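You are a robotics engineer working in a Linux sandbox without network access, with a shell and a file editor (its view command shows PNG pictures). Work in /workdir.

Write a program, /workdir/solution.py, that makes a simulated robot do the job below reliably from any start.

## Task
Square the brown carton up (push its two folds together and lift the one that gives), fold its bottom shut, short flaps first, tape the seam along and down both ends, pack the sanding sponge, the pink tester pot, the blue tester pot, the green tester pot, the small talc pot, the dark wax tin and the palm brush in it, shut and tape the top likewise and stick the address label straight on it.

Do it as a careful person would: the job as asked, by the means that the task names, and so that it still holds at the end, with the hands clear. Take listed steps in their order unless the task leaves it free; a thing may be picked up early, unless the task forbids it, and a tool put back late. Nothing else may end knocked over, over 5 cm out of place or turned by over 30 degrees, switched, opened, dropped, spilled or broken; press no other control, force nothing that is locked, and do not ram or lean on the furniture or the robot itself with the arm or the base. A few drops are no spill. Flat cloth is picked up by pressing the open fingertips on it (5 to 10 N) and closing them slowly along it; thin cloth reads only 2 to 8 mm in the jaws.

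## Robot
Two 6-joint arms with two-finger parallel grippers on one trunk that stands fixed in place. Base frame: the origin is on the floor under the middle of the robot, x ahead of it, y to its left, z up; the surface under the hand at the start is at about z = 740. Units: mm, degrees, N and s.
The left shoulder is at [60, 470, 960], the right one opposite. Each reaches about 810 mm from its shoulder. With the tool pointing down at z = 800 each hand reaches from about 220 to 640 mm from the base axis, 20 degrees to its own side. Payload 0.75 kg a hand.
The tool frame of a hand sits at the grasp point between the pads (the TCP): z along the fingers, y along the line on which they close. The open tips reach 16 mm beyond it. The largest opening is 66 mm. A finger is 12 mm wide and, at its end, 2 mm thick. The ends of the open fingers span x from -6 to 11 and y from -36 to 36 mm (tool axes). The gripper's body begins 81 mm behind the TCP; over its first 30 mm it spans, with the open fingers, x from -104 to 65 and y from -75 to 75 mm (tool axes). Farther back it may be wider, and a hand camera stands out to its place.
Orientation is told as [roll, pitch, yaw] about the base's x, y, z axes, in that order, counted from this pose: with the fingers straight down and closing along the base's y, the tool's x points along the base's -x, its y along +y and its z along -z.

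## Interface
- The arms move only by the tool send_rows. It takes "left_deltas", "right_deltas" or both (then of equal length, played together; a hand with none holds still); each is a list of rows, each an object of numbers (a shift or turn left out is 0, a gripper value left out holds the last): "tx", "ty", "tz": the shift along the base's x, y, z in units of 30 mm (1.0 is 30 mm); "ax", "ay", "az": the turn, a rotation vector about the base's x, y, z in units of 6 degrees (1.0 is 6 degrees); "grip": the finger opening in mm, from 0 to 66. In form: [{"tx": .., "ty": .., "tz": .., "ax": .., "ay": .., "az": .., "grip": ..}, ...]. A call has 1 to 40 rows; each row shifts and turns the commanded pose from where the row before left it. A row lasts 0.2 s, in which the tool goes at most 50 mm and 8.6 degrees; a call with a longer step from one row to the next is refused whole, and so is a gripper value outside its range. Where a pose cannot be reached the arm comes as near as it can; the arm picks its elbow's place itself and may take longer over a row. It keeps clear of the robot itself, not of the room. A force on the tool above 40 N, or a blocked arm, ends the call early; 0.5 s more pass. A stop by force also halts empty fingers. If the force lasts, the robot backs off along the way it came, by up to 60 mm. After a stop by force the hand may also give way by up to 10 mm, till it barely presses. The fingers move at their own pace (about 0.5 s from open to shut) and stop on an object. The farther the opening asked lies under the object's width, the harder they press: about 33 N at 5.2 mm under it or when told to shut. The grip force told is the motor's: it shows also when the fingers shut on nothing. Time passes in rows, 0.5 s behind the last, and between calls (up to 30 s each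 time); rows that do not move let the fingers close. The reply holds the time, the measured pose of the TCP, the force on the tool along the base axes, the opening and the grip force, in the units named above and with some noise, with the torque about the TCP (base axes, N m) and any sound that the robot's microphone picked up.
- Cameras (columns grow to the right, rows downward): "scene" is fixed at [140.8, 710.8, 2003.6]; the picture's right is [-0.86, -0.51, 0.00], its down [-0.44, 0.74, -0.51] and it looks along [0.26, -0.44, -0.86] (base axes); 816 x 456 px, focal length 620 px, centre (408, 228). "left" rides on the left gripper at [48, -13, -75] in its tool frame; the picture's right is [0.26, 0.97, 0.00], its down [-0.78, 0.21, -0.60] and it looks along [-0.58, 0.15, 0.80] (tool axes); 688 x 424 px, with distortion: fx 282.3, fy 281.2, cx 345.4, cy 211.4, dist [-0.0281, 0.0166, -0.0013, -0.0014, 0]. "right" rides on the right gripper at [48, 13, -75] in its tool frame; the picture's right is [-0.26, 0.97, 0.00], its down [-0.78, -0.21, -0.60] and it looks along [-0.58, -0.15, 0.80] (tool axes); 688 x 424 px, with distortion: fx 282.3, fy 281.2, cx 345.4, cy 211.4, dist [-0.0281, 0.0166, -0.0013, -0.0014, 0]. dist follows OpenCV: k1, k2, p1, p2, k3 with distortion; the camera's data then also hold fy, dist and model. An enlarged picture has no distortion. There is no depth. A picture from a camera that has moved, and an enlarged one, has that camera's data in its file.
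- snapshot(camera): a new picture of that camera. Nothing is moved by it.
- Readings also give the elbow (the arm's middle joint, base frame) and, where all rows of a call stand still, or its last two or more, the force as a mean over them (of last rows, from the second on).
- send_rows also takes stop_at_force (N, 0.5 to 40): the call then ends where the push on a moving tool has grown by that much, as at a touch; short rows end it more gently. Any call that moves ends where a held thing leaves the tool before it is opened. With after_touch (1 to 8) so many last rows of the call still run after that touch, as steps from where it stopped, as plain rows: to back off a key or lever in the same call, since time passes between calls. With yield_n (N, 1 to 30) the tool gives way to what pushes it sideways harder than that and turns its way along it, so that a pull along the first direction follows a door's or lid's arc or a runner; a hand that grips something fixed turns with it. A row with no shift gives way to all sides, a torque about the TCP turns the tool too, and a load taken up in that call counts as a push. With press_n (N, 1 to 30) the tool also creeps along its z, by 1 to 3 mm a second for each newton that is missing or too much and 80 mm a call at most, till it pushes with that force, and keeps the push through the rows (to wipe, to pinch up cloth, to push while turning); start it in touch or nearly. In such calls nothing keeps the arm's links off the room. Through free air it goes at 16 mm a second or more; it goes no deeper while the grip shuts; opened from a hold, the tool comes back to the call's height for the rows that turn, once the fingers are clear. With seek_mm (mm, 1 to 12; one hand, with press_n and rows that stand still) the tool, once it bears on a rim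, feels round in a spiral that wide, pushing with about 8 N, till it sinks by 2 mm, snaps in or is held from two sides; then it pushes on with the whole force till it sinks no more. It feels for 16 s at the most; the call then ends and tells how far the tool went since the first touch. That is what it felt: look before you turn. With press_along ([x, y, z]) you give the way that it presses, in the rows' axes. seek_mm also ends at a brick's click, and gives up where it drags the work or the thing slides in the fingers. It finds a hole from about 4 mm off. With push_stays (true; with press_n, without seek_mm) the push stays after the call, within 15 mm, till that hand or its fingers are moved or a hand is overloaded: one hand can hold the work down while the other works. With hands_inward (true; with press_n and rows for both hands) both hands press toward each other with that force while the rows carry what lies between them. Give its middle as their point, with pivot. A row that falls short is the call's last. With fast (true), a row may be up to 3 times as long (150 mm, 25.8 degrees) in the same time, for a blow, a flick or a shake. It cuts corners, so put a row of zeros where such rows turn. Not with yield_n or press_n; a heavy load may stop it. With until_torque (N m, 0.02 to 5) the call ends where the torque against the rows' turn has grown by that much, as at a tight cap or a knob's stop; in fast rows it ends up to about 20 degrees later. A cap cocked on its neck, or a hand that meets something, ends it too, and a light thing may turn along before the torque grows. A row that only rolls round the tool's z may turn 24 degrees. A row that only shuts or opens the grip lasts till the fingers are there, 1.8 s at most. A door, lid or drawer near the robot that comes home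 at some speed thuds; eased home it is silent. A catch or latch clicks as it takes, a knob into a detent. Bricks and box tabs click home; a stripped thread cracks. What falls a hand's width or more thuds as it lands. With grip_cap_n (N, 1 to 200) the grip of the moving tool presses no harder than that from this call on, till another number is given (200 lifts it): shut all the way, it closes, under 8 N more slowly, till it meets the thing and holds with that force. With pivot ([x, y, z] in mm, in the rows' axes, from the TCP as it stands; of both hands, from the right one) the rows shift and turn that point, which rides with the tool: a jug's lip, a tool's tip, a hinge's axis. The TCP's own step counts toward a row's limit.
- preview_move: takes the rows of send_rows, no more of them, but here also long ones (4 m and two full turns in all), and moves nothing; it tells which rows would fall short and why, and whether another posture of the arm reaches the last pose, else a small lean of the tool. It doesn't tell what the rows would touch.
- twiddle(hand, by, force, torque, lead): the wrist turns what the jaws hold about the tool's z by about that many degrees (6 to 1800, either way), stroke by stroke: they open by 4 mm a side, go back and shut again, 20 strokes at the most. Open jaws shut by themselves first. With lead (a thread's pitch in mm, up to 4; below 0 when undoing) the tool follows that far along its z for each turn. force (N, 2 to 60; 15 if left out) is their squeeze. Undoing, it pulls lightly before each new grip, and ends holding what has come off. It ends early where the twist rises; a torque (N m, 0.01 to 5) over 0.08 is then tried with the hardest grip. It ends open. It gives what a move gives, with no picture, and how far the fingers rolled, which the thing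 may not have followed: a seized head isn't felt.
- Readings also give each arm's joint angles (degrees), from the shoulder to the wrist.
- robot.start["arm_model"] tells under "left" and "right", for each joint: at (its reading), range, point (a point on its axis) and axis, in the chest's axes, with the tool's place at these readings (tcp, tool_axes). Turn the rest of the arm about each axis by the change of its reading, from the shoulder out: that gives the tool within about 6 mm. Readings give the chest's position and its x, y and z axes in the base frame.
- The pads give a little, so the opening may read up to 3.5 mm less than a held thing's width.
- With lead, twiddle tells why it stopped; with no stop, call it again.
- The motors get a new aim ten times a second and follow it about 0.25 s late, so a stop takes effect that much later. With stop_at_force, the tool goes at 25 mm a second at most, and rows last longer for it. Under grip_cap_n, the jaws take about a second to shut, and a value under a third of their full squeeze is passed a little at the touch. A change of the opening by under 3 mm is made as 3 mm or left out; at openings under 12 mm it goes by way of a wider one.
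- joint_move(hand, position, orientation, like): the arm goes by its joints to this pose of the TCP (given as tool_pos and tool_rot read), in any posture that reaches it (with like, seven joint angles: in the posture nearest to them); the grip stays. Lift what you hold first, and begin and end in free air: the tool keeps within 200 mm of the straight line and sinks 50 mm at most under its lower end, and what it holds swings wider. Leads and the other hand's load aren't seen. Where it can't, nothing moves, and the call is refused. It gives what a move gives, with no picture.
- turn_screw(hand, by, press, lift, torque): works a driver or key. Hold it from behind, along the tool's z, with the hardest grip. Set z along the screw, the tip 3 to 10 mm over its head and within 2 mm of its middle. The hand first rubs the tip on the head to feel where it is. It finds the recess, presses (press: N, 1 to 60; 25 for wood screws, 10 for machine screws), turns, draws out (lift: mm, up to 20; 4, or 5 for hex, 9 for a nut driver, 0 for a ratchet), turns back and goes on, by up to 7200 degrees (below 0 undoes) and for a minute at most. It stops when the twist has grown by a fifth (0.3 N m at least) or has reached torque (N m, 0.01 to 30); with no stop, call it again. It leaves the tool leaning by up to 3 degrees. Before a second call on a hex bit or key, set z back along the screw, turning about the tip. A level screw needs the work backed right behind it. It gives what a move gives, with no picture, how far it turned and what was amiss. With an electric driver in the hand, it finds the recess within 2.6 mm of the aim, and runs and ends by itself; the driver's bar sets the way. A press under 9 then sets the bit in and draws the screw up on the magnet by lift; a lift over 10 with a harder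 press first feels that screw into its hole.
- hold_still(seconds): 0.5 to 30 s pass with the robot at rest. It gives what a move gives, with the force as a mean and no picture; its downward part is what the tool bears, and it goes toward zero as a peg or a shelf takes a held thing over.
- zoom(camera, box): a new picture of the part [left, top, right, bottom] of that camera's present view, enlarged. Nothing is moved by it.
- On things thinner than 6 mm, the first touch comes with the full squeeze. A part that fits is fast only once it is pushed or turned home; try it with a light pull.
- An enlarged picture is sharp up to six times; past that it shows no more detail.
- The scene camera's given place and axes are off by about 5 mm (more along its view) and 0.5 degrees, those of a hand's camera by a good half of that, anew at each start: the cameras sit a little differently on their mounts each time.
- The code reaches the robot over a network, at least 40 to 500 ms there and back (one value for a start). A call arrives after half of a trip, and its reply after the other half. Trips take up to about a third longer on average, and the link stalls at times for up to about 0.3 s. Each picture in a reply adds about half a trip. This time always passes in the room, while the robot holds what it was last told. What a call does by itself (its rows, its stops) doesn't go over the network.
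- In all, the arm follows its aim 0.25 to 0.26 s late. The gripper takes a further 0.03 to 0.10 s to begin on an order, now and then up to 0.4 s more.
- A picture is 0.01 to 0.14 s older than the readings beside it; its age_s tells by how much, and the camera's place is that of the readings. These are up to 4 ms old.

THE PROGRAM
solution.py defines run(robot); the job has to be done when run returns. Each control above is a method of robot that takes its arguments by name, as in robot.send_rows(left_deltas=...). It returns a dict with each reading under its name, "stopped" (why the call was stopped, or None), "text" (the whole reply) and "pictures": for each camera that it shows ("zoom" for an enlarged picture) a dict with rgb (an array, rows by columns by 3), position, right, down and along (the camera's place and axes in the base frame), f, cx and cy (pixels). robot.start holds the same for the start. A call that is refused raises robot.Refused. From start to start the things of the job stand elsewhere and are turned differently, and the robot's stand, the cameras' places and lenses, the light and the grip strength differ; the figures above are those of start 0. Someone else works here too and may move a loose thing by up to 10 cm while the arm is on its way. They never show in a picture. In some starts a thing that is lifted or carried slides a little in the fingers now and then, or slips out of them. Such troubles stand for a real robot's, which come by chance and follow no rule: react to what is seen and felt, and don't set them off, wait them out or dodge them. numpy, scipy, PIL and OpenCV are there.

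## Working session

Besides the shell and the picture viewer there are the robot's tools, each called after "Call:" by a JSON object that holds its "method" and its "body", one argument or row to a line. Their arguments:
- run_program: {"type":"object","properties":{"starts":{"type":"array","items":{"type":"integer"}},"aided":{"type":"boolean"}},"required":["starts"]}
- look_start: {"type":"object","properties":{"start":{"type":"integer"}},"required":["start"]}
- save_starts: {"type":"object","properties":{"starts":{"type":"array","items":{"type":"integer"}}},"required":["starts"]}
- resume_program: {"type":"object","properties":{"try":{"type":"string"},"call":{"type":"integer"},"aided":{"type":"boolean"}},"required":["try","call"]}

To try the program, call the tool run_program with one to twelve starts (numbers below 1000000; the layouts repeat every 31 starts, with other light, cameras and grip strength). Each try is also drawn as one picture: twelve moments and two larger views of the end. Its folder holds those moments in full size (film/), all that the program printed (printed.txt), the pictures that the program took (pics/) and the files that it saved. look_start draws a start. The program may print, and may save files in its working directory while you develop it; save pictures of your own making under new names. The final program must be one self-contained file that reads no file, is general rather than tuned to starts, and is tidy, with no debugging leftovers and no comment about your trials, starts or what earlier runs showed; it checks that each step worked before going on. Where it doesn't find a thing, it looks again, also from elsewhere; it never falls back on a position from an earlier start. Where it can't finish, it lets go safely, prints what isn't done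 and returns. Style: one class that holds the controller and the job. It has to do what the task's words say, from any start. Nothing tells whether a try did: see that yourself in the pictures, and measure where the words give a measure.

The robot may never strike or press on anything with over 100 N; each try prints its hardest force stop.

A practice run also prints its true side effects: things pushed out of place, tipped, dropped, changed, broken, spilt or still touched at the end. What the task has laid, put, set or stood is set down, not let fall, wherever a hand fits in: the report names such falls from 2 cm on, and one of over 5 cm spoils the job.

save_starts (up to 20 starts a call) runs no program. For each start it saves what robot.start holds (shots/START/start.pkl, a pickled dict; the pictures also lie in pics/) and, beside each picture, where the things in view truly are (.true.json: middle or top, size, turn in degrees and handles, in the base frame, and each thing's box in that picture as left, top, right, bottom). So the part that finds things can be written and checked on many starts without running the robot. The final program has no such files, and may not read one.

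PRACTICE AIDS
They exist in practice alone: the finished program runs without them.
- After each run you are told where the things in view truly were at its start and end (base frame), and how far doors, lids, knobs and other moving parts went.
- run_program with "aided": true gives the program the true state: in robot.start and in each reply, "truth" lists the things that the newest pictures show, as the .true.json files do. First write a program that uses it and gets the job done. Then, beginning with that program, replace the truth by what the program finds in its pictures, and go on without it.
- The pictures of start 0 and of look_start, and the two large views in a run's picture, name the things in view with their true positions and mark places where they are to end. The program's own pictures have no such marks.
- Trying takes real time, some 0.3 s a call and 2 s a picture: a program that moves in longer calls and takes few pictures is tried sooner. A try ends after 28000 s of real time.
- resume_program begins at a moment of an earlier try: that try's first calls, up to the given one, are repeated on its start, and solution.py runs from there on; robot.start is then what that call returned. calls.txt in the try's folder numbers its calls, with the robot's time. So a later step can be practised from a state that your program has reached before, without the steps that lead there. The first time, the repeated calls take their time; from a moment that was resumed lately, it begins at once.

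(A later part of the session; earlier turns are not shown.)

```bash
cd /workdir && cat src/u_job.py && cat dev/mk.py && cat dev/lg.sh
```

```text
    # ---- The job ----

    def unburden(self):
        """Reckons with empty hands from here on."""
        self.set_down = self.gun_hold = None
        self.lever["right"], self.load["right"] = np.zeros(3), None
        self.carried = {hand: [] for hand in HANDS}
        if self.gun:
            self.note_gun(self.gun)

    def let_go(self):
        """Sets down what the hands hold, opens them and draws them back."""
        for hand in HANDS:
            self.goal[hand], self.force[hand] = self.angles(hand), np.zeros(3)
        for ease_off in (*[lambda: self.set_down and self.set_down()] * 4, self.unburden,
                         lambda: self.grip(**{hand: min(self.gap(hand) + 24, 66) for hand in HANDS}),
                         lambda: self.move({hand: backed(self.planned(hand), 45) for hand in HANDS}, step=10),
                         lambda: self.shift(**{hand: max(1040 - self.planned(hand)[0][2], 0) * EZ for hand in HANDS})):
            with suppress(Mishap, self.robot.Refused):
                ease_off()

    def persist(self, step):
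        """Tries a step a few times; tells whether it came off."""
        self.doubts = []
        for attempt in range(5):
            try:
                if attempt and self.bench is not None:
                    self.find_carton({"folds": np.zeros(4)}, *self.doubts)
                step()
                return True
            except (Mishap, self.robot.Refused) as mishap:
                print("Trouble:", mishap)
                self.dev_see('trouble')
                self.let_go()
        return False

    def work(self):
        steps = [("find the things", self.survey), ("square the carton up", self.square_up), ("stand it bottom up", self.stand),
                 ("crease the bottom's short flaps", self.crease_short_flaps), ("shut and tape the bottom", self.seal),
                 ("turn the carton over", self.turn_over), ("spread the top's flaps", self.spread_flaps),
                 *((f"pack the {name}", partial(self.pack, name)) for name in GOODS), ("make room for the flaps", self.gather),
                 ("shut and tape the top", self.seal), ("stick the label on", self.stick_label), ("put the gun back", self.put_gun_back)]
        for number, (_, step) in enumerate(steps):
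            if self.dev_skip(number, _): continue
            if not self.persist(step):
                print("Not done:", "; ".join(what for what, _ in steps[number:]))
                break
        with suppress(Mishap, self.robot.Refused):
            self.park(*HANDS)


def run(robot):
    CartonPacker(robot).work()
"""mk.py [last=N] [see=0] [from=run_start:tag,...] [exp=file]"""
import sys,glob,pickle,base64,ast
a=dict(k.split('=') for k in sys.argv[1:]); src=''.join(open(f).read() for f in sorted(glob.glob('src/[a-y]_*.py')))+open('dev/aid.py').read()
states=None
if 'from' in a:
    S=[pickle.load(open('runs/%s/state_%s.pkl'%tuple(k.split(':')),'rb')) for k in a['from'].split(',')]; states=base64.b64encode(pickle.dumps(S)).decode()
    print([(k,s['calls']) for k,s in zip(a['from'].split(','),S)])
src+=f"\nSTATES={states!r}\nDev.LAST={a.get('last',99)}; Dev.SEE={a.get('see',1)}; Dev.MAXFAIL={a.get('fails',3)}\n"
src+=open(a['exp']).read() if 'exp' in a else "def run(robot):\n    x=Dev(robot,%s,STATES); x.FIRST=x.number\n    try: x.work()\n    except Exception: x.dev_log(traceback.format_exc()[-700:])\n    x.dev_log('END real',time.time()-x.t0)\n"%a.get('sec',3600)
ast.parse(src); open('solution.py','w').write(src)
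#!/bin/bash
# lg.sh run start [from-step]
awk -v s="=== ${3:-0} " 'index($0,s){p=1} p' runs/$1_start$2/log.txt | grep -v '~ heard: rip' | grep -E '^ *[0-9]+ ' | sed -e 's/the commanded pose is now.*\[/[/; s/<run_path>.Mishap://; s/(the readings are.*//; s/\.\]/]/g; s/\. / /g; s/  */ /g; s/\[ /[/g' | cut -c1-190
```

```bash
cd /workdir && dev/lg.sh 087 2 4 | head -90; echo ------; dev/lg.sh 087 7 4 | head -70
```

```text
 284 === 4 shut and tape the bottom: call 127 real 587 cpu 18
 290 approach v9 [363 24] -87 sk 85 [11 12 1 -6] sh 0.39 | [363 24 881] yaw -86 V- tilt 0 th 85 lb12 rb11
 328 tucked l [357 110 881] err [-1 -6 4] F [-1 0 1] gap 39.6 r [365 -61 880] err [-2 6 2] F [-2 0 2] gap 39.8
 338 find v10 [363 28] -86 sk 88 [91 90 -1 -1] sh 0.30 | [363 28 881] yaw -85 V- tilt 0 th 88 lb97 rb98
 344 tape gun [511 -415] 2 sc 0.31 err [3 1] 2.0
 354 gun r [307 -391 750] err [-1 -1 -2] F [-7 -4 4] gap 21.9
 362 taping spot 0 342 -92 -35 29.37
 362 slant 20 33
 369 approach v11 [365 31] -85 sk 88 [92 88 -2 -0] sh 0.30 | [363 28 881] yaw -85 V- tilt 0 th 88 lb97 rb98
 375 pinched l [447 80 969] err [2 0 0] F [-6 5 -1] gap 2.8 r [280 -36 982] err [-2 -0 -2] F [-1 -2 3] gap 2.5
 409 >> shut p60 [343 -93 881] yaw -34 V- tilt 0 th 88 fb90 bb90 lb95 rb93
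 409 shut l [305 -66 940] err [0 0 1] F [-4 12 21] gap 28.1 r [348 -164 1019] err [-4 1 -0] F [-1 0 -5] gap 0.0
 412 find v12 [343 -92] -33 sk 87 [84 88 90 88] sh 0.33 | [343 -93 881] yaw -34 V- tilt 0 th 88 fb90 bb90 lb95 rb93
 412 --- gun: call 179
 422 tape gun [564 -419] 0 sc 0.38 err [58 2] 2.0
 433 gun r [388 -384 746] err [1 3 2] F [-7 -3 9] gap 21.9
 444 gauge [-7.1 1.5 3.6 -1.8 -5.9 0.3] [0.3 0.2 0.1]
 444 gauged roller [162 24 -49] err [0 1 -0] g21.9/21 TRUE 165,-47 lean 9/10 yt 36,7 box [-0 -2] p68
 452 press roller [115 5 -53] err [-7 5 -1] g23.0/22 TRUE 134,-53 lean 8/4 yt 4,0 box [-0 -3] p69
 460 above roller [102 -1 28] err [1 -1 1] g21.9/22 TRUE 106,28 lean 4/4 yt 12,1 box [-0 -3] p70
 460 ~ heard: snap, rip
 466 50 roller [52 2 10] err [2 -2 -3] g21.9/21 TRUE 54,11 lean 10/11 yt -1,-1 box [-0 -3] p71
 494 ready roller [-145 0 -10] err [-0 0 1] g21.9/22 TRUE -151,-11 lean 59/60 yt -1,-2 box [0 -3] p72
 498 push 5.0 roller [-121 2 -15] err [-1 4 -3] g23.0/21 TRUE -137,-30 lean 58/65 yt -4,-4 box [0 -3] p73
 502 down roller [-118 1 -33] err [-11 3 -5] g23.5/21 TRUE -137,-47 lean 56/63 yt -5,-6 box [0 -3] p74
 502 ~ heard: snap
 513 off roller [-171 3 45] err [-1 3 -0] g23.0/21 TRUE -197,41 lean 18/26 yt -14,-3 box [0 -3] p75
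 539 taped False ['snap', 'rip', 'rip', 'rip', 'rip', 'rip', 'rip', 'rip', 'rip', 'snap']
 546 find v14 [341 -85] -33 sk 89 [85 87 88 87] sh 0.40 | [342 -87 881] yaw -33 V- tilt 0 th 88 fb90 bb90 lb92 rb95
 546 tape seen [0.2 nan 0.1]
 546 >> trouble p79 [342 -87 881] yaw -33 V- tilt 0 th 88 fb90 bb90 lb92 rb95
 546 !! LET GO the tape has not taken ['seal']
 555 find v15 [341 -85] -33 sk 87 [87 88 86 89] sh 0.49 | [342 -87 881] yaw -33 V- tilt 0 th 88 fb90 bb90 lb92 rb95
 560 approach v16 [341 -86] -33 sk 87 [84 87 90 95] sh 0.40 | [342 -87 881] yaw -33 V- tilt 0 th 88 fb90 bb90 lb92 rb95
 569 >> shut p85 [339 -90 881] yaw -33 V- tilt 0 th 88 fb90 bb90 lb92 rb95
 569 shut l [299 -60 941] err [-4 1 2] F [-1 -0 24] gap 27.6 r [401 -235 1046] err [-5 -1 -4] F [5 1 0] gap 66.0
 571 find v17 [340 -88] -32 sk 87 [90 89 87 97] sh 0.32 | [339 -90 881] yaw -33 V- tilt 0 th 88 fb90 bb90 lb92 rb95
 571 --- gun: call 263
 580 tape gun [576 -424] -2 sc 0.47 err [4 -3] -1.0
 592 gun r [405 -386 748] err [4 1 4] F [-8 -3 11] gap 21.9
 604 gauge [-4.6 1.5 6.9 -1 -7.7 0 ] [0.1 0.2 0 ]
 604 gauged roller [163 32 -44] err [0 -0 2] g21.9/21 TRUE 162,-41 lean 9/10 yt 40,8 box [1 -2] p93
 615 press roller [115 3 -54] err [-4 3 -2] g23.7/21 TRUE 137,-52 lean 10/4 yt 1,-1 box [1 -2] p94
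 622 above roller [98 -1 26] err [-2 -1 -1] g21.9/22 TRUE 100,28 lean 3/4 yt -1,0 box [1 -2] p95
 628 50 roller [53 4 9] err [3 -1 -4] g21.9/21 TRUE 51,12 lean 10/11 yt -4,-1 box [1 -2] p96
 655 ready roller [-144 2 -13] err [1 2 -1] g22.1/21 TRUE -154,-15 lean 57/59 yt 1,0 box [1 -2] p97
 660 push 5.0 roller [-120 3 -19] err [-0 5 -5] g23.0/22 TRUE -138,-32 lean 58/64 yt -2,-3 box [1 -2] p98
 664 down roller [-114 1 -37] err [-6 3 -7] g23.9/20 TRUE -137,-55 lean 54/62 yt -5,-5 box [1 -2] p99
 664 ~ heard: snap
 675 off roller [-168 3 45] err [2 3 -0] g23.5/22 TRUE -195,42 lean 18/25 yt -2,0 box [1 -1] p100
 701 taped False ['rip', 'rip', 'rip', 'rip', 'rip', 'rip', 'rip', 'rip', 'snap']
 709 find v19 [341 -86] -32 sk 87 [88 88 87 93] sh 0.40 | [341 -88 881] yaw -33 V- tilt 0 th 88 fb90 bb90 lb92 rb94
 709 tape seen [0.2 nan 0.1]
 709 >> trouble p104 [341 -88 881] yaw -33 V- tilt 0 th 88 fb90 bb90 lb92 rb94
 709 !! LET GO the tape has not taken ['seal']
 717 find v20 [341 -86] -32 sk 87 [88 88 87 89] sh 0.36 | [341 -88 881] yaw -33 V- tilt 0 th 88 fb90 bb90 lb92 rb94
 722 approach v21 [340 -87] -32 sk 87 [88 88 89 93] sh 0.41 | [341 -88 881] yaw -33 V- tilt 0 th 88 fb90 bb90 lb92 rb94
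 731 >> shut p110 [338 -93 881] yaw -33 V- tilt 0 th 88 fb90 bb90 lb91 rb94
 731 shut l [294 -65 941] err [-9 -3 1] F [-3 4 23] gap 27.6 r [403 -236 1047] err [-3 -1 -2] F [7 1 -2] gap 66.0
 733 find v22 [338 -91] -32 sk 87 [90 89 45 94] sh 0.31 | [338 -93 881] yaw -33 V- tilt 0 th 88 fb90 bb90 lb91 rb94
 733 >> trouble p113 [338 -93 881] yaw -33 V- tilt 0 th 88 fb90 bb90 lb91 rb94
 733 !! LET GO the long flaps are not down ['seal', 'shut_long_flaps']
 743 find v23 [341 -86] -32 sk 87 [90 87 45 89] sh 0.34 | [341 -87 881] yaw -33 V- tilt 0 th 88 fb90 bb90 lb91 rb94
 747 approach v24 [341 -86] -33 sk 88 [90 88 48 93] sh 0.39 | [341 -87 881] yaw -33 V- tilt 0 th 88 fb90 bb90 lb91 rb94
 757 >> shut p119 [345 -82 881] yaw -34 V- tilt 0 th 88 fb90 bb90 lb91 rb94
 757 shut l [298 -64 941] err [-6 -2 1] F [-1 -3 28] gap 28.1 r [401 -237 1047] err [-3 -2 -1] F [5 1 0] gap 66.0
 758 find v25 [346 -81] -34 sk 88 [90 87 89 86] sh 0.33 | [345 -82 881] yaw -34 V- tilt 0 th 88 fb90 bb90 lb91 rb94
 758 --- gun: call 368
 768 tape gun [586 -428] -3 sc 0.38 err [4 -3] -2.0
 776 gun r [415 -387 748] err [4 -0 4] F [-8 -2 15] gap 22.1
 787 gauge [-2.8 1.7 6.3 -1.9 -7.3 0.6] [0 0.2 0.1]
 787 gauged roller [161 29 -44] err [0 -1 0] g21.9/21 TRUE 162,-42 lean 9/10 yt 37,7 box [-0 -1] p127
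 795 press roller [114 3 -52] err [-6 3 -0] g23.5/21 TRUE 134,-51 lean 10/4 yt 3,0 box [-0 -1] p128
 802 above roller [101 -2 26] err [0 -2 -1] g21.9/21 TRUE 105,27 lean 4/4 yt -4,0 box [-0 -1] p129
 808 50 roller [55 1 10] err [5 -3 -3] g21.9/21 TRUE 59,11 lean 11/11 yt -2,-1 box [-0 -1] p130
 834 ready roller [-146 -0 -12] err [-2 -0 -0] g22.3/21 TRUE -156,-17 lean 56/59 yt 0,-2 box [0 -1] p131
 840 push 5.0 roller [-121 -1 -20] err [-1 1 -6] g23.5/21 TRUE -138,-35 lean 58/64 yt -4,-4 box [0 -1] p132
 844 down roller [-116 -1 -37] err [-8 1 -8] g23.9/21 TRUE -137,-54 lean 55/63 yt -6,-6 box [0 -1] p133
 844 ~ heard: snap
 854 off roller [-171 -1 44] err [-0 -1 -1] g23.2/21 TRUE -192,40 lean 18/25 yt -1,0 box [0 -1] p134
 880 taped False ['rip', 'rip', 'rip', 'rip', 'rip', 'rip', 'rip', 'rip', 'rip', 'snap']
 888 find v27 [347 -76] -33 sk 88 [87 87 87 89] sh 0.36 | [346 -77 881] yaw -33 V- tilt 0 th 88 fb90 bb90 lb91 rb94
 888 tape seen [0.2 nan nan]
 888 >> trouble p138 [346 -77 881] yaw -33 V- tilt 0 th 88 fb90 bb90 lb91 rb94
 888 !! LET GO the tape has not taken ['seal']
 898 find v28 [347 -76] -33 sk 88 [85 86 86 88] sh 0.43 | [346 -77 881] yaw -33 V- tilt 0 th 88 fb90 bb90 lb91 rb94
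 904 approach v29 [345 -76] -33 sk 88 [84 88 89 92] sh 0.37 | [346 -77 881] yaw -33 V- tilt 0 th 88 fb90 bb90 lb91 rb94
 911 >> shut p144 [350 -71 881] yaw -34 V- tilt 0 th 88 fb90 bb90 lb91 rb93
 911 shut l [301 -56 941] err [-8 -5 1] F [-2 -4 30] gap 27.6 r [401 -277 981] err [-4 -1 -6] F [-1 -1 2] gap 66.0
 913 find v30 [350 -70] -34 sk 89 [90 87 89 93] sh 0.26 | [350 -71 881] yaw -34 V- tilt 0 th 88 fb90 bb90 lb91 rb93
------
 279 === 4 shut and tape the bottom: call 140 real 602 cpu 17
 284 approach v9 [363 46] -87 sk 86 [12 13 0 -1] sh 0.38 | [362 47 881] yaw -87 V- tilt 0 th 86 lb13 rb11
 320 tucked l [357 133 878] err [-2 -6 0] F [-2 -0 1] gap 40.0 r [366 -38 878] err [-4 5 0] F [-2 -2 0] gap 39.6
 329 find v10 [365 47] -85 sk 89 [91 88 -2 1] sh 0.32 | [363 46 881] yaw -86 V- tilt 0 th 88 lb93 rb92
 329 taping spot 0 343 20 -25 -12.18
 329 taping spot 4 358 42 -23 -4.28
 329 taping spot 8 380 42 -23 6.45
 329 slant 0 14.29
 341 approach v11 [368 49] -85 sk 88 [91 85 -4 2] sh 0.37 | [363 46 881] yaw -86 V- tilt 0 th 88 lb93 rb92
 346 pinched l [446 99 968] err [1 -0 -1] F [-9 7 -0] gap 2.6 r [284 -18 984] err [-0 -0 1] F [5 11 0] gap 2.4
 380 >> shut p59 [380 42 881] yaw -21 V- tilt 0 th 88 fb90 bb90 lb95 rb95
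 380 shut l [339 64 941] err [0 4 1] F [-2 2 26] gap 28.4 r [405 -28 1018] err [0 0 -1] F [0 0 -4] gap 0.0
 383 find v12 [382 45] -21 sk 87 [90 86 90 92] sh 0.36 | [379 42 881] yaw -21 V- tilt 0 th 88 fb90 bb90 lb95 rb95
 383 --- gun: call 179
 393 tape gun [555 -214] 2 sc 0.23 err [6 1] 2.0
 398 !! stopped stopped in row 1 (right hand): the force on the tool passed its limit at 40 N 
 400 gun r [382 -186 748] err [0 0 0] F [-0 -1 -0] gap 21.8
 412 gauge [-1.8 0.2 4 1 -8.9 -0.5] [0 0.2 0 ]
 412 gauged roller [166 31 -46] err [0 -0 -7] g21.8/25 TRUE 163,-49 lean 9/10 yt 58,16 box [-1 -4] p67
 421 press roller [118 2 -62] err [-2 2 -10] g23.4/26 TRUE 132,-63 lean 9/4 yt 33,7 box [-2 -5] p68
 429 above roller [98 1 26] err [-3 1 -1] g21.8/25 TRUE 98,25 lean 3/4 yt 63,7 box [-5 -5] p69
 434 50 roller [56 2 13] err [6 -3 0] g21.8/25 TRUE 55,12 lean 9/11 yt 27,6 box [-4 -4] p70
 460 ready roller [-146 1 -6] err [-1 1 2] g21.8/25 TRUE -150,-13 lean 58/60 yt 3,9 box [-4 -4] p71
 466 push 9.0 roller [-122 -1 -18] err [-5 4 -7] g23.2/25 TRUE -138,-39 lean 56/64 yt 1,6 box [-4 -4] p72
 469 down roller [-116 -2 -36] err [-11 5 -9] g24.0/25 TRUE -139,-62 lean 52/63 yt -2,4 box [-3 -3] p73
 469 ~ heard: snap
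 479 off roller [-171 1 43] err [-0 1 -2] g23.2/25 TRUE -197,37 lean 18/26 yt 11,7 box [-3 -3] p74
 504 taped True ['rip', 'rip', 'rip', 'rip', 'rip', 'rip', 'rip', 'rip', 'rip', 'rip', 'rip', 'snap']
 512 find v14 [380 45] -20 sk 89 [87 85 86 89] sh 0.44 | [378 43 881] yaw -20 V- tilt 0 th 90 fb90 bb88 lb93 rb92
 512 tape seen [0.2 0 nan]
 512 === 5 turn the carton over: call 248 real 1087 cpu 27
 512 !! short left row 30 (row 30: the arm can't take that pose from this posture; short by 4.0 mm and 0.0 degrees) ['turn_over', 'approach', 'swing', 'glide']
 524 approach v15 [381 47] -19 sk 90 [84 85 82 90] sh 0.44 | [378 44 881] yaw -20 V- tilt 0 th 90 lb93 rb92
 524 !! short left row 2 (row 2: the arm would meet the robot's body; short by 16.0 mm and 4.0 degrees) ['persist', 'persist', 'turn_over', 'move']
 526 !! short left row 1 (row 1: the arm would meet the robot's body; short by 16.0 mm and 4.0 degrees) ['persist', 'persist', 'turn_over', 'move']
 527 !! short left row 1 (row 1: the arm would meet the robot's body; short by 17.0 mm and 4.0 degrees) ['persist', 'persist', 'turn_over', 'move']
 528 !! short left row 1 (row 1: the arm would meet the robot's body; short by 17.0 mm and 4.0 degrees) ['persist', 'persist', 'turn_over', 'move']
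 529 !! short left row 1 (row 1: the arm would meet the robot's body; short by 16.0 mm and 4.0 degrees) ['persist', 'persist', 'turn_over', 'move']
 530 >> trouble p81 [378 44 881] yaw -20 V- tilt 0 th 90 lb93 rb92
 530 !! LET GO <run_path>.Blocked: an arm cannot get there ['turn_over', 'move', 'follow']
 534 !! limit right [17.4 59.5 17 67.9 110.7 96.2] ['let_go', '<lambda>', 'shift', 'move']
 541 find v16 [380 45] -20 sk 89 [86 84 87 88] sh 0.47 | [378 43 881] yaw -20 V- tilt 0 th 90 fb90 bb88 lb93 rb92
 549 approach v17 [381 46] -19 sk 89 [84 85 81 89] sh 0.52 | [378 44 881] yaw -20 V- tilt 0 th 90 lb93 rb92
 549 !! short left row 2 (row 2: the arm would meet the robot's body; short by 16.0 mm and 4.0 degrees) ['persist', 'persist', 'turn_over', 'move']
 552 !! short left row 1 (row 1: the arm would meet the robot's body; short by 15.0 mm and 4.0 degrees) ['persist', 'persist', 'turn_over', 'move']
 552 !! short left row 1 (row 1: the arm would meet the robot's body; short by 15.0 mm and 4.0 degrees) ['persist', 'persist', 'turn_over', 'move']
 553 !! short left row 1 (row 1: the arm would meet the robot's body; short by 15.0 mm and 4.0 degrees) ['persist', 'persist', 'turn_over', 'move']
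 554 !! short left row 1 (row 1: the arm would meet the robot's body; short by 14.0 mm and 4.0 degrees) ['persist', 'persist', 'turn_over', 'move']
 555 >> trouble p88 [378 44 881] yaw -20 V- tilt 0 th 90 lb93 rb92
 555 !! LET GO <run_path>.Blocked: an arm cannot get there ['turn_over', 'move', 'follow']
 566 find v18 [381 45] -20 sk 89 [86 83 87 87] sh 0.42 | [378 43 881] yaw -20 V- tilt 0 th 90 fb90 bb88 lb93 rb92
 575 approach v19 [381 46] -19 sk 90 [84 85 83 89] sh 0.54 | [378 44 881] yaw -20 V- tilt 0 th 90 lb93 rb92
 575 !! short left row 2 (row 2: the arm would meet the robot's body; short by 17.0 mm and 4.0 degrees) ['persist', 'persist', 'turn_over', 'move']
 577 !! short left row 1 (row 1: the arm would meet the robot's body; short by 15.0 mm and 4.0 degrees) ['persist', 'persist', 'turn_over', 'move']
 578 !! short left row 1 (row 1: the arm would meet the robot's body; short by 16.0 mm and 5.0 degrees) ['persist', 'persist', 'turn_over', 'move']
 578 !! short left row 1 (row 1: the arm would meet the robot's body; short by 17.0 mm and 5.0 degrees) ['persist', 'persist', 'turn_over', 'move']
 579 !! short left row 1 (row 1: the arm would meet the robot's body; short by 16.0 mm and 4.0 degrees) ['persist', 'persist', 'turn_over', 'move']
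 580 >> trouble p95 [378 44 881] yaw -20 V- tilt 0 th 90 lb93 rb92
 580 !! LET GO <run_path>.Blocked: an arm cannot get there ['turn_over', 'move', 'follow']
 584 !! limit right [17.7 59.4 17 67.7 110.7 95.6] ['let_go', '<lambda>', 'shift', 'move']
 592 find v20 [380 46] -20 sk 89 [83 85 87 89] sh 0.40 | [378 43 881] yaw -20 V- tilt 0 th 90 fb90 bb88 lb93 rb92
 600 approach v21 [382 46] -19 sk 89 [84 85 82 90] sh 0.55 | [378 44 881] yaw -20 V- tilt 0 th 90 lb93 rb92
 600 !! short left row 2 (row 2: the arm would meet the robot's body; short by 19.0 mm and 5.0 degrees) ['persist', 'persist', 'turn_over', 'move']
 602 !! short left row 1 (row 1: the arm would meet the robot's body; short by 21.0 mm and 6.0 degrees) ['persist', 'persist', 'turn_over', 'move']
 603 !! short left row 1 (row 1: the arm would meet the robot's body; short by 18.0 mm and 6.0 degrees) ['persist', 'persist', 'turn_over', 'move']
 604 !! short left row 1 (row 1: the arm would meet the robot's body; short by 20.0 mm and 6.0 degrees) ['persist', 'persist', 'turn_over', 'move']
 605 !! short left row 1 (row 1: the arm would meet the robot's body; short by 19.0 mm and 6.0 degrees) ['persist', 'persist', 'turn_over', 'move']
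 606 >> trouble p102 [378 44 881] yaw -20 V- tilt 0 th 90 lb93 rb92
 606 !! LET GO <run_path>.Blocked: an arm cannot get there ['turn_over', 'move', 'follow']
 610 !! limit right [18 58.5 19 67.7 110 95 ] ['let_go', '<lambda>', 'shift', 'move']
```

```bash
cd /workdir && cat src/m_motion.py && cat src/b_poses.py
```

```text
class Mishap(Exception):
    """A step did not come off."""


class Blocked(Mishap):
    """The robot would not go where it was sent."""


class CartonPacker:
    """Controller and job."""

    def __init__(self, robot):
        self.robot = robot
        self.reading = robot.start
        self.errors = {"scene": np.zeros(6), "left": np.zeros(12), "right": np.zeros(12)}
        self.gains = {camera: np.ones(3) for camera in self.errors}
        self.way = {hand: np.zeros(6) for hand in HANDS}
        self.load = {hand: None for hand in HANDS}
        self.lever = {hand: np.zeros(3) for hand in HANDS}
        self.carried = {hand: [] for hand in HANDS}
        self.blocks = {"deck": DECK, "goods": upright_block(500 * EX, 0, 600, 900, 800), "back": upright_block(900 * EX, 0, 380, 900, 1030)}
        self.force = {hand: np.zeros(3) for hand in HANDS}
        self.goal, self.aim, self.sounds, self.doubts = {}, {}, [], []
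        self.carton = self.gun = self.label = self.leaflet = self.bench = None
        self.gun_home = self.gun_rest = self.gun_hold = self.set_down = None
        self.goods, self.cant, self.taped = {}, 0, False
        for hand in HANDS:
            self.adopt(hand)
        self.overview = self.shot_in(robot.start, "scene")

    # ---- Readings and motion ----

    def read_angles(self, hand, reply):
        reading = reply if hand + "_tool_pos" in reply else self.reading
        tool = Rotation.from_euler("xyz", reading[hand + "_tool_rot"], degrees=True).as_matrix() @ DOWN
        tip = np.array(reading[hand + "_tool_pos"]) + tool[:, 2] * TIP
        told = np.delete(np.array(reading[hand + "_joint angles"], float), 2)
        exact = inverse(hand, (tip, tool), told)
        return exact if np.abs(exact - told).max() < 0.3 else told

    def angles(self, hand):
        return self.read_angles(hand, self.reading) + self.errors[hand][6:]

    def pose(self, hand):
        return forward(hand, self.angles(hand))

    def planned(self, hand):
        return forward(hand, self.goal[hand])

    def gap(self, hand):
        return self.reading[hand + "_finger_gap"]

    def command(self, hand):
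        """The pose to ask for so that the soft arm comes to rest at its goal, pushing as wanted."""
        q = self.goal[hand]
        tip, tool = forward(hand, q)
        torque = joint_torques(hand, q, self.force[hand], tip + tool @ self.lever[hand])
        if self.load[hand] is not None:
            weight, place = self.load[hand]
            torque += joint_torques(hand, q, EZ * weight, tip + tool @ place)
        asked = q - self.errors[hand][6:] + SAG + PLAY * self.way[hand] + np.degrees(torque / STIFFNESS)
        return forward(hand, np.clip(asked, LOWEST + 1.5, HIGHEST - 1.5))

    def adopt(self, hand):
        """Takes the place where the arm stands as its goal."""
        self.goal[hand] = self.angles(hand)
        self.aim[hand] = forward(hand, self.read_angles(hand, self.reading)) if self.reading.get("stopped") else self.command(hand)
        self.force[hand] = np.zeros(3)

    def send(self, rows, grips=None, **options):
        """Plays rows (six numbers each) for one hand or both; tells whether they ran through."""
        count = len(next(iter(rows.values())))
        for first in range(0, count, 40):
            deltas = {}
            for hand, own in rows.items():
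                part = [dict(zip(("tx", "ty", "tz", "ax", "ay", "az"), map(float, row))) for row in own[first:first + 40]]
                if grips and hand in grips and first == 0:
                    part[0]["grip"] = float(grips[hand])
                deltas[hand + "_deltas"] = part
            self.reading = self.robot.send_rows(**deltas, **options)
            for line in self.reading["text"].splitlines():
                if line.startswith("heard:"):
                    self.sounds += line[6:].replace(",", " ").split()
            if self.reading["stopped"] or "out of reach" in self.reading["text"]:
                for hand in rows:
                    self.adopt(hand)
                return False
        return True

    def follow(self, steps, grips=None, rest=0, patience=1, exact=False, **options):
        """Leads the arms through steps, each {hand: (joint angles, force)}.

        After a bump it goes on more slowly, as often as it has patience. Unless it is to be exact, it leaves out steps that it can't reach.
        """
        bumps = 0
        for _ in range(5):
            if self.send(self.rows_for(steps, rest, 1 + bumps), grips, **options) or "stop_at_force" in options:
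                return
            if self.load["right"] is not None and self.gap("right") < 8:
                raise Mishap("the gun has slipped out of the hand")
            stop, gaps = self.reading["stopped"], [max(np.abs(q - self.goal[hand]).max() for hand, (q, _) in step.items()) for step in steps]
            if not stop and gaps[-1] < 6:
                return
            if not stop and exact:
                break
            bumps += bool(stop) and "left the tool" not in stop
            if bumps > patience:
                raise Mishap(stop)
            steps = steps[min(np.argmin(gaps) + (0 if stop else 2), len(steps) - 1):]
        raise Blocked("an arm cannot get there")

    def rows_for(self, steps, rest, slowness):
        hands = [hand for hand in HANDS if hand in steps[0]]
        rows = {hand: [] for hand in hands}
        for step in steps:
            new = {}
            for hand in hands:
                q, self.force[hand] = step[hand]
                self.way[hand] = np.clip(self.way[hand] + (q - self.goal[hand]) / 0.3, -1, 1)
                self.goal[hand] = q
                aim = self.command(hand)
                new[hand], self.aim[hand] = row_between(self.aim[hand], aim), aim
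            parts = int(slowness**2 * max(max(norm(row[:3]) / 1.6, norm(row[3:]) / 1.4) for row in new.values())) + slowness
            for hand in hands:
                rows[hand] += [new[hand] / parts] * parts
        return {hand: own + [np.zeros(6)] * rest for hand, own in rows.items()}

    def move(self, *ways, step=25.0, grips=None, rest=0, **options):
        """Moves in straight lines through ways, each {hand: (tip, axes[, force to push with])}."""
        hands = [hand for hand in HANDS if any(hand in way for way in ways)]
        here = {hand: (*self.planned(hand), self.force[hand]) for hand in hands}
        q = {hand: self.goal[hand] for hand in hands}
        steps = []
        for way in ways:
            there = {hand: (*way[hand], np.zeros(3))[:3] if hand in way else here[hand] for hand in hands}
            count = max(max(norm(there[hand][0] - here[hand][0]) / step, norm(there[hand][2] - here[hand][2]) / min(step / 2, 4),
                            norm(turn_vector(there[hand][1] @ here[hand][1].T)) / min(7.0, 2 + step / 5)) for hand in hands)
            count = int(count) + 1
            for k in range(1, count + 1):
                steps.append({})
                for hand in hands:
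                    pose = between(here[hand], there[hand], k / count)
                    q[hand] = inverse(hand, pose, q[hand])
                    steps[-1][hand] = (q[hand], pose[2])
            here = there
        self.follow(steps, grips, rest, **options)

    def shift(self, step=25.0, **by):
        self.move({hand: shifted(self.planned(hand), vector) for hand, vector in by.items()}, step=step)

    def settle(self, *hands, tries=2, within=2.0):
        """Takes out what free arms still miss their goals by."""
        for _ in range(tries):
            step = {}
            for hand in hands:
                (tip, tool), (wanted_tip, wanted_tool), aim = self.pose(hand), self.planned(hand), self.aim[hand]
                if norm(tip - wanted_tip) > within or norm(turn_vector(tool @ wanted_tool.T)) > 1.0:
                    self.aim[hand] = (aim[0] + tip - wanted_tip, tool @ wanted_tool.T @ aim[1])
                    self.way[hand] = np.clip(self.way[hand] + (self.goal[hand] - self.angles(hand)) / 0.3, -1, 1)
                    step[hand] = (self.goal[hand], self.force[hand])
            if not step or not self.send(self.rows_for([step], 0, 1)):
                return

    def touch_down(self, way):
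        """Lets the hands sink from just over these poses till they rest on the bench, which is then taken for their height."""
        self.move(*[shifted_way(way, 5 * EZ)] * 7, step=10, press_n=2, press_along=[0, 0, -1])
        for hand, pose in way.items():
            self.goal[hand], self.force[hand] = inverse(hand, pose, self.goal[hand]), -4 * EZ
            self.aim[hand] = self.command(hand)

    def bear(self, hand, most):
        """Follows up a push, by so much at the most, till it meets something; tells how far that was."""
        direction, gone = self.force[hand] / max(norm(self.force[hand]), 1), 0.0
        for _ in range(4):
            given = min((self.pose(hand)[0] - self.planned(hand)[0]) @ direction, most - gone)
            if given < 3:
                break
            self.move({hand: (*shifted(self.planned(hand), direction * given), self.force[hand])}, step=4, rest=1)
            gone += given
        return gone

    def grip(self, cap=200, **openings):
        self.send({hand: [np.zeros(6)] * 3 for hand in openings}, openings, grip_cap_n=cap)

    def glide(self, *targets, grips=None):
        """Takes the arms straight through their joints' space to each of these sets of angles."""
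        here, steps = {hand: self.goal[hand] for hand in targets[0]}, []
        for there in targets:
            count = int(max(np.abs(there[hand] - here[hand]).max() for hand in there) / 7.5) + 1
            steps += [{hand: (here[hand] + (there[hand] - here[hand]) * k / count, np.zeros(3)) for hand in there}
                      for k in range(1, count + 1)]
            here = there
        self.follow(steps, grips, rest=1, exact=True)

    def clearances(self, angles):
        """How far the arms, at these angles, keep from each other and from each of the things around."""
        balls = {hand: arm_balls(hand, angles.get(hand, self.goal[hand]), self.carried[hand]) for hand in HANDS}
        (left, left_radii), (right, right_radii) = balls.values()
        centres, radii = (np.concatenate([balls[hand][k] for hand in angles]) for k in (0, 1))
        return {"arm": (np.linalg.norm(left[:, None] - right, axis=2) - left_radii[:, None] - right_radii).min(),
                **{name: (block_distance(centres, block) - radii).min() for name, block in self.blocks.items()}}

    def clearance(self, angles, *unheeded):
        return min(distance for name, distance in self.clearances(angles).items() if name not in unheeded)

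    def ease(self, hand, poses, posture=0, unheeded=("goods",)):
        """How well an arm takes these poses: the least of its joints' margins and its clearance."""
        q = postures(hand, poses[0])[posture]
        least = np.inf
        for pose in poses:
            q = inverse(hand, pose, q)
            least = min(least, margin(q) + 10, 1.5 * (q[2] - 32), self.clearance({hand: q}, *unheeded))
        return least

    def swing(self, poses, grips=None, posture=0):
        """Takes the hands through free air to poses, by a detour if need be."""
        start = {hand: self.goal[hand] for hand in poses}
        end = {hand: postures(hand, pose)[posture] for hand, pose in poses.items()}

        def aside(angles, lift, pull):
            moved = {}
            for hand, q in angles.items():
                tip, tool = forward(hand, q)
                home = unit(at_height(SHOULDER[hand] + 200 * EX - tip, 0) + EY * SIDE[OTHER[hand]])
                moved[hand] = np.clip(inverse(hand, (tip + lift * EZ + pull * home, tool), q), LOWEST + 6, HIGHEST - 6)
            return moved

        def distances(angles):
            return np.array(list(self.clearances(angles).values()))

        def room(route):
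            return min((distances({hand: a[hand] + (b[hand] - a[hand]) * share for hand in a}) - wanted).min()
                       for a, b in zip([start] + route, route) for share in np.linspace(0.1, 1, 10))

        wanted = np.minimum(20.0, np.minimum(distances(start), distances(end)) - 3)
        routes = [[end]] + [[aside(start, lift, pull), aside(end, lift, pull), end]
                            for lift, pull in ((50, 0), (50, 70), (110, 40), (20, 150), (110, 140), (180, 100), (180, 220))]
        route = next((route for route in routes if room(route) >= 0), None) or max(routes, key=room)
        self.dev_route(room(route), route, start, wanted)
        try:
            self.glide(*route, grips=grips)
        except Blocked:
            self.leave_way_to_robot(end)

    def hover_to_dab(self, point):
        way = dab(point + 60 * EZ)
        self.swing(way, {"left": 0}, posture=int(abs(postures("left", way["left"])[0][3]) > 90))

    def leave_way_to_robot(self, angles):
        """Has the robot find its own way to these joint angles, for one arm after the other."""
        for hand in list(angles) * 2:
            if hand in angles:
                self.goal[hand], before = angles[hand], self.goal[hand]
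                tip, tool = aim = self.command(hand)
                try:
                    self.reading = self.robot.joint_move(
                        hand=hand, position=(tip - TIP * tool[:, 2]).tolist(), like=np.insert(angles[hand], 2, 0).tolist(),
                        orientation=Rotation.from_matrix(tool @ DOWN).as_euler("xyz", degrees=True).tolist())
                except self.robot.Refused:
                    self.goal[hand] = before
                    continue
                self.aim[hand] = aim
                if self.reading["stopped"] or np.abs(self.angles(hand) - angles.pop(hand)).max() > 15:
                    self.adopt(hand)
                    raise Blocked("an arm has not got there")
        if angles:
            raise Blocked("there is no way there")


# The carton: half its length and width, its flaps, and the height of its rim bottom up and upright.
HALF_LENGTH, HALF_WIDTH, HALF_HEIGHT, FLAP = 120.0, 85.0, 55.5, 85.0
LYING, INVERTED, UPRIGHT = TABLE, 936.5, 854.5
CORNER = np.array([HALF_LENGTH + 3, HALF_WIDTH + 3])

# Balls that cover a hand (x, y, z from the fingertip, radius), and the robot's deck as a block.
HAND_BALLS = np.array([(0, -33, -6, 6), (0, 33, -6, 6), (0, -38, -40, 13), (0, 38, -40, 13), (0, -40, -75, 20), (0, 40, -75, 20),
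                       (0, -55, -112, 22), (0, 55, -112, 22), (0, 0, -115, 28), (52, 0, -100, 24), (-72, 0, -138, 32),
                       (0, 0, -165, 45), (0, 0, -216, 45)], float)
DECK = (np.array([-135.0, 0.0, 593.0]), np.eye(3), np.array([300.0, 800.0, 300.0]))


def arm_balls(hand, q, carried=()):
    """Centres and radii of balls that cover forearm, hand and what it carries."""
    tip, tool, elbow, wrist, _ = chain(hand, q)
    balls = np.vstack([HAND_BALLS, *carried])
    forearm = [wrist + (elbow - wrist) * share for share in (0.2, 0.4, 0.6, 0.8, 1.0)]
    return np.vstack([tip + balls[:, :3] @ tool.T, forearm]), np.concatenate([balls[:, 3], [40.0] * 5])


def block_distance(points, block):
    centre, frame, half = block
    beyond = np.abs((points - centre) @ frame) - half
    return np.linalg.norm(np.maximum(beyond, 0), axis=1) + np.minimum(beyond.max(axis=1), 0)


def level_axes(yaw):
    return heading(yaw), heading(yaw + 90)


def tilted(along, across, lean_along, lean_across, camera):
    """Axes of a hand whose jaws close across, with its body leant along and across by so many degrees."""
    upright = axes(leaning(-along, lean_along), camera * along)
    return turn(np.cross(EZ, across) * lean_across) @ upright


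def reaching(hand, tip, lean):
    """Axes of a hand whose body leans toward its shoulder, with its camera toward the robot."""
    return axes(leaning(unit(at_height(tip - SHOULDER[hand], 0)), lean), -EX)


def stand_grip(centre, yaw, tipped, tilt=32.0, splay=0.0, back=0.0, depth=36.0):
    """Both hands on the short flaps that face the robot, the lying carton being tipped up so far."""
    u, v = level_axes(yaw)
    body = turn(-u * tipped)
    fingers = leaning(v, 90 - tilt)
    poses = {}
    for hand in HANDS:
        flap = about_z(SIDE[hand] * splay)
        tip = SIDE[hand] * 122 * u - 52 * v + 5 * EZ + flap @ (-(FLAP - depth) * v - fingers * back)
        poses[hand] = (centre + body @ tip, body @ flap @ axes(fingers, -EZ))
    return poses


def short_flap_grip(rim, yaw, hand, fold, lean, radius=50.0):
    """A hand that holds the short flap on its side from above, folded inward so far."""
    u, v = level_axes(yaw)
    flap = turn(-v * SIDE[hand] * fold)
    hinge = rim + SIDE[hand] * HALF_LENGTH * u - 3.5 * EZ
    return hinge + flap @ (EZ * radius + SIDE[hand] * 2 * u), flap @ axes(leaning(-v, lean), -v)


def on_flap(hinge, inward, fold, radius, off=5.0):
    """The point so far off the outer face of a flap."""
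    c, s = cos_sin(fold)
    return hinge + inward * (radius * s - off * c) + EZ * (radius * c + off * s)


def flap_force(inward, fold, radius):
    """The push that folds a long flap so far."""
    c, s = cos_sin(fold)
    return (inward * c - EZ * s) * (100 + 7.5 * fold) / radius


def by_finger(point, frame, outward, opening=66.0):
    """The pose at which the fingertip that lies toward outward is at the point."""
    across = frame[:, 1] * np.sign(frame[:, 1] @ outward)
    return point - across * opening / 2, frame


def corner_pinch(middle, turned, roll, tilt, force=0.0, off=0.0):
    """Both hands with two opposite corners between their open fingers, on a line through the middle that is turned so far."""
    line = heading(turned)
    poses = {}
    for hand in HANDS:
        inward = -SIDE[hand] * line
        frame = turn(np.cross(EZ, inward) * tilt) @ turn(line * roll) @ axes(inward, EZ)
        poses[hand] = (middle - inward * (norm(CORNER) - 22 + off), frame, inward * force)
    return poses


def gun_axes(travel, lean, cant):
    """The tape gun on its roller, with its handle leant so far toward where it travels and canted so far toward the arm."""
    c, s = cos_sin(lean)
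    return turn(-travel * cant) @ np.column_stack([-EZ * c - travel * s, -travel * c + EZ * s, np.cross(EZ, travel)])


# The tape gun's frame lies in its roller: x away from the handle, y toward the roll, z up as it lies.
# The hand's poses in it: to slide it, to take it, and once it has sagged in the fingers.
GUN_SLIDE = (np.array([-202.0, 33.0, -20.0]), axes(leaning(EX, 8), -EX))
GUN_GRIP, GUN_SAGGED = ((np.array([-176.0, 33.0, -28.0]), axes(leaning(EX, slant), EX)) for slant in (40, 48))
GUN_NEAREST = 549.0
GUN_WEIGHT = (4.0, np.array([-120.0, 50.0, 0.0]))
GUN_BALLS = np.array([(0, 0, 0, 28), (-50, 25, 0, 35), (-107, 60, 0, 62), (-220, 33, 0, 18), (-285, 33, 0, 18)], float)
GUN_ROLL, GUN_HANDLE = np.array([-107.5, 60.0, 0.0]), np.array([-230.4, 32.0, -4.0])
ROLLER, ROLLER_HEIGHT = 12.5, 771.0
END_WALL = CORNER[0] + ROLLER


def on_gun(roller, frame, hold):
    """The pose of a hand that has this hold on a gun that is there."""
    return roller + frame @ hold[0], frame @ hold[1]


def gun_balls(hold):
    """Balls that cover the gun, as seen from the fingertips that hold it."""
    return np.column_stack([(GUN_BALLS[:, :3] - hold[0]) @ hold[1], GUN_BALLS[:, 3]])


def viewing(hand, eye, target, side):
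    """The pose at which a hand's camera, on the given side of the hand, sees the target above the fingers."""
    sight = np.array([-0.30, -0.07 * SIDE[hand], 1.0])
    frame = axes(target - eye, side) @ axes(sight, EX).T
    return eye - frame @ np.array([48.0, 13.0 * SIDE[hand], -75.0 - TIP]), frame


# The goods: width and the height of the widest rim, colour, and how each goes in.
# The tall ones stay in the middle, clear of the short flaps' arcs.
# place and entry are (u, v); camera is the hand camera's bearing from u; the hand leans toward it and tilts toward the middle.
Good = namedtuple("Good", "width height hue strength banded place entry camera lean tilt")
GOODS = {"sanding sponge": Good(50.0, 25.0, None, 0, True, (87, -34), (66, -32), 90, 12, 27),
         "pink tester pot": Good(44.0, 44.0, 22, 0.2, True, (20, -55), (20, -38), 180, 15, 20),
         "blue tester pot": Good(44.0, 44.0, -127, 0.2, True, (20, 55), (20, 38), 180, 15, 20),
         "green tester pot": Good(44.0, 44.0, 111, 0.11, True, (20, 0), (-26, 0), 180, 12, 0),
         "small talc pot": Good(52.0, 44.0, -14, 0.09, True, (-21, -30), (-30, -30), 180, 6, 12),
         "dark wax tin": Good(54.0, 26.0, 45, 0.3, True, (85, 50), (80, 44), 0, -29, 24),
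         "palm brush": Good(38.0, 35.0, 59, 0.35, False, (-19, 31), (-32, 31), 180, 6, 12)}
FLOOR, BITE, SPONGE_OFFSET = 747.0, 19.0, 24.0
LABEL_HALF, LABEL_HEIGHT = 57.0, 815.0


def label_grip(nip, yaw, pitch, slant):
    """The right hand with one finger over and one under a label that points along yaw and so far down; it comes in at a slant."""
    return nip, axes(leaning(heading(yaw), 90 - pitch), heading(yaw - 90)) @ about_y(slant)


def dab(tip, force=0.0):
    """The left hand's shut fingertips pressing down on a point."""
    return {"left": (tip, reaching("left", tip, 42), -force * EZ)}


def upright_block(middle, yaw, half_length, half_width, top):
    return at_height(middle, TABLE), about_z(yaw), np.array([half_length, half_width, top - TABLE])


def block_round(solids, frame):
    corners = np.vstack(solids) @ frame
    return frame @ (corners.min(axis=0) + corners.max(axis=0)) / 2, frame, np.ptp(corners, axis=0) / 2
```

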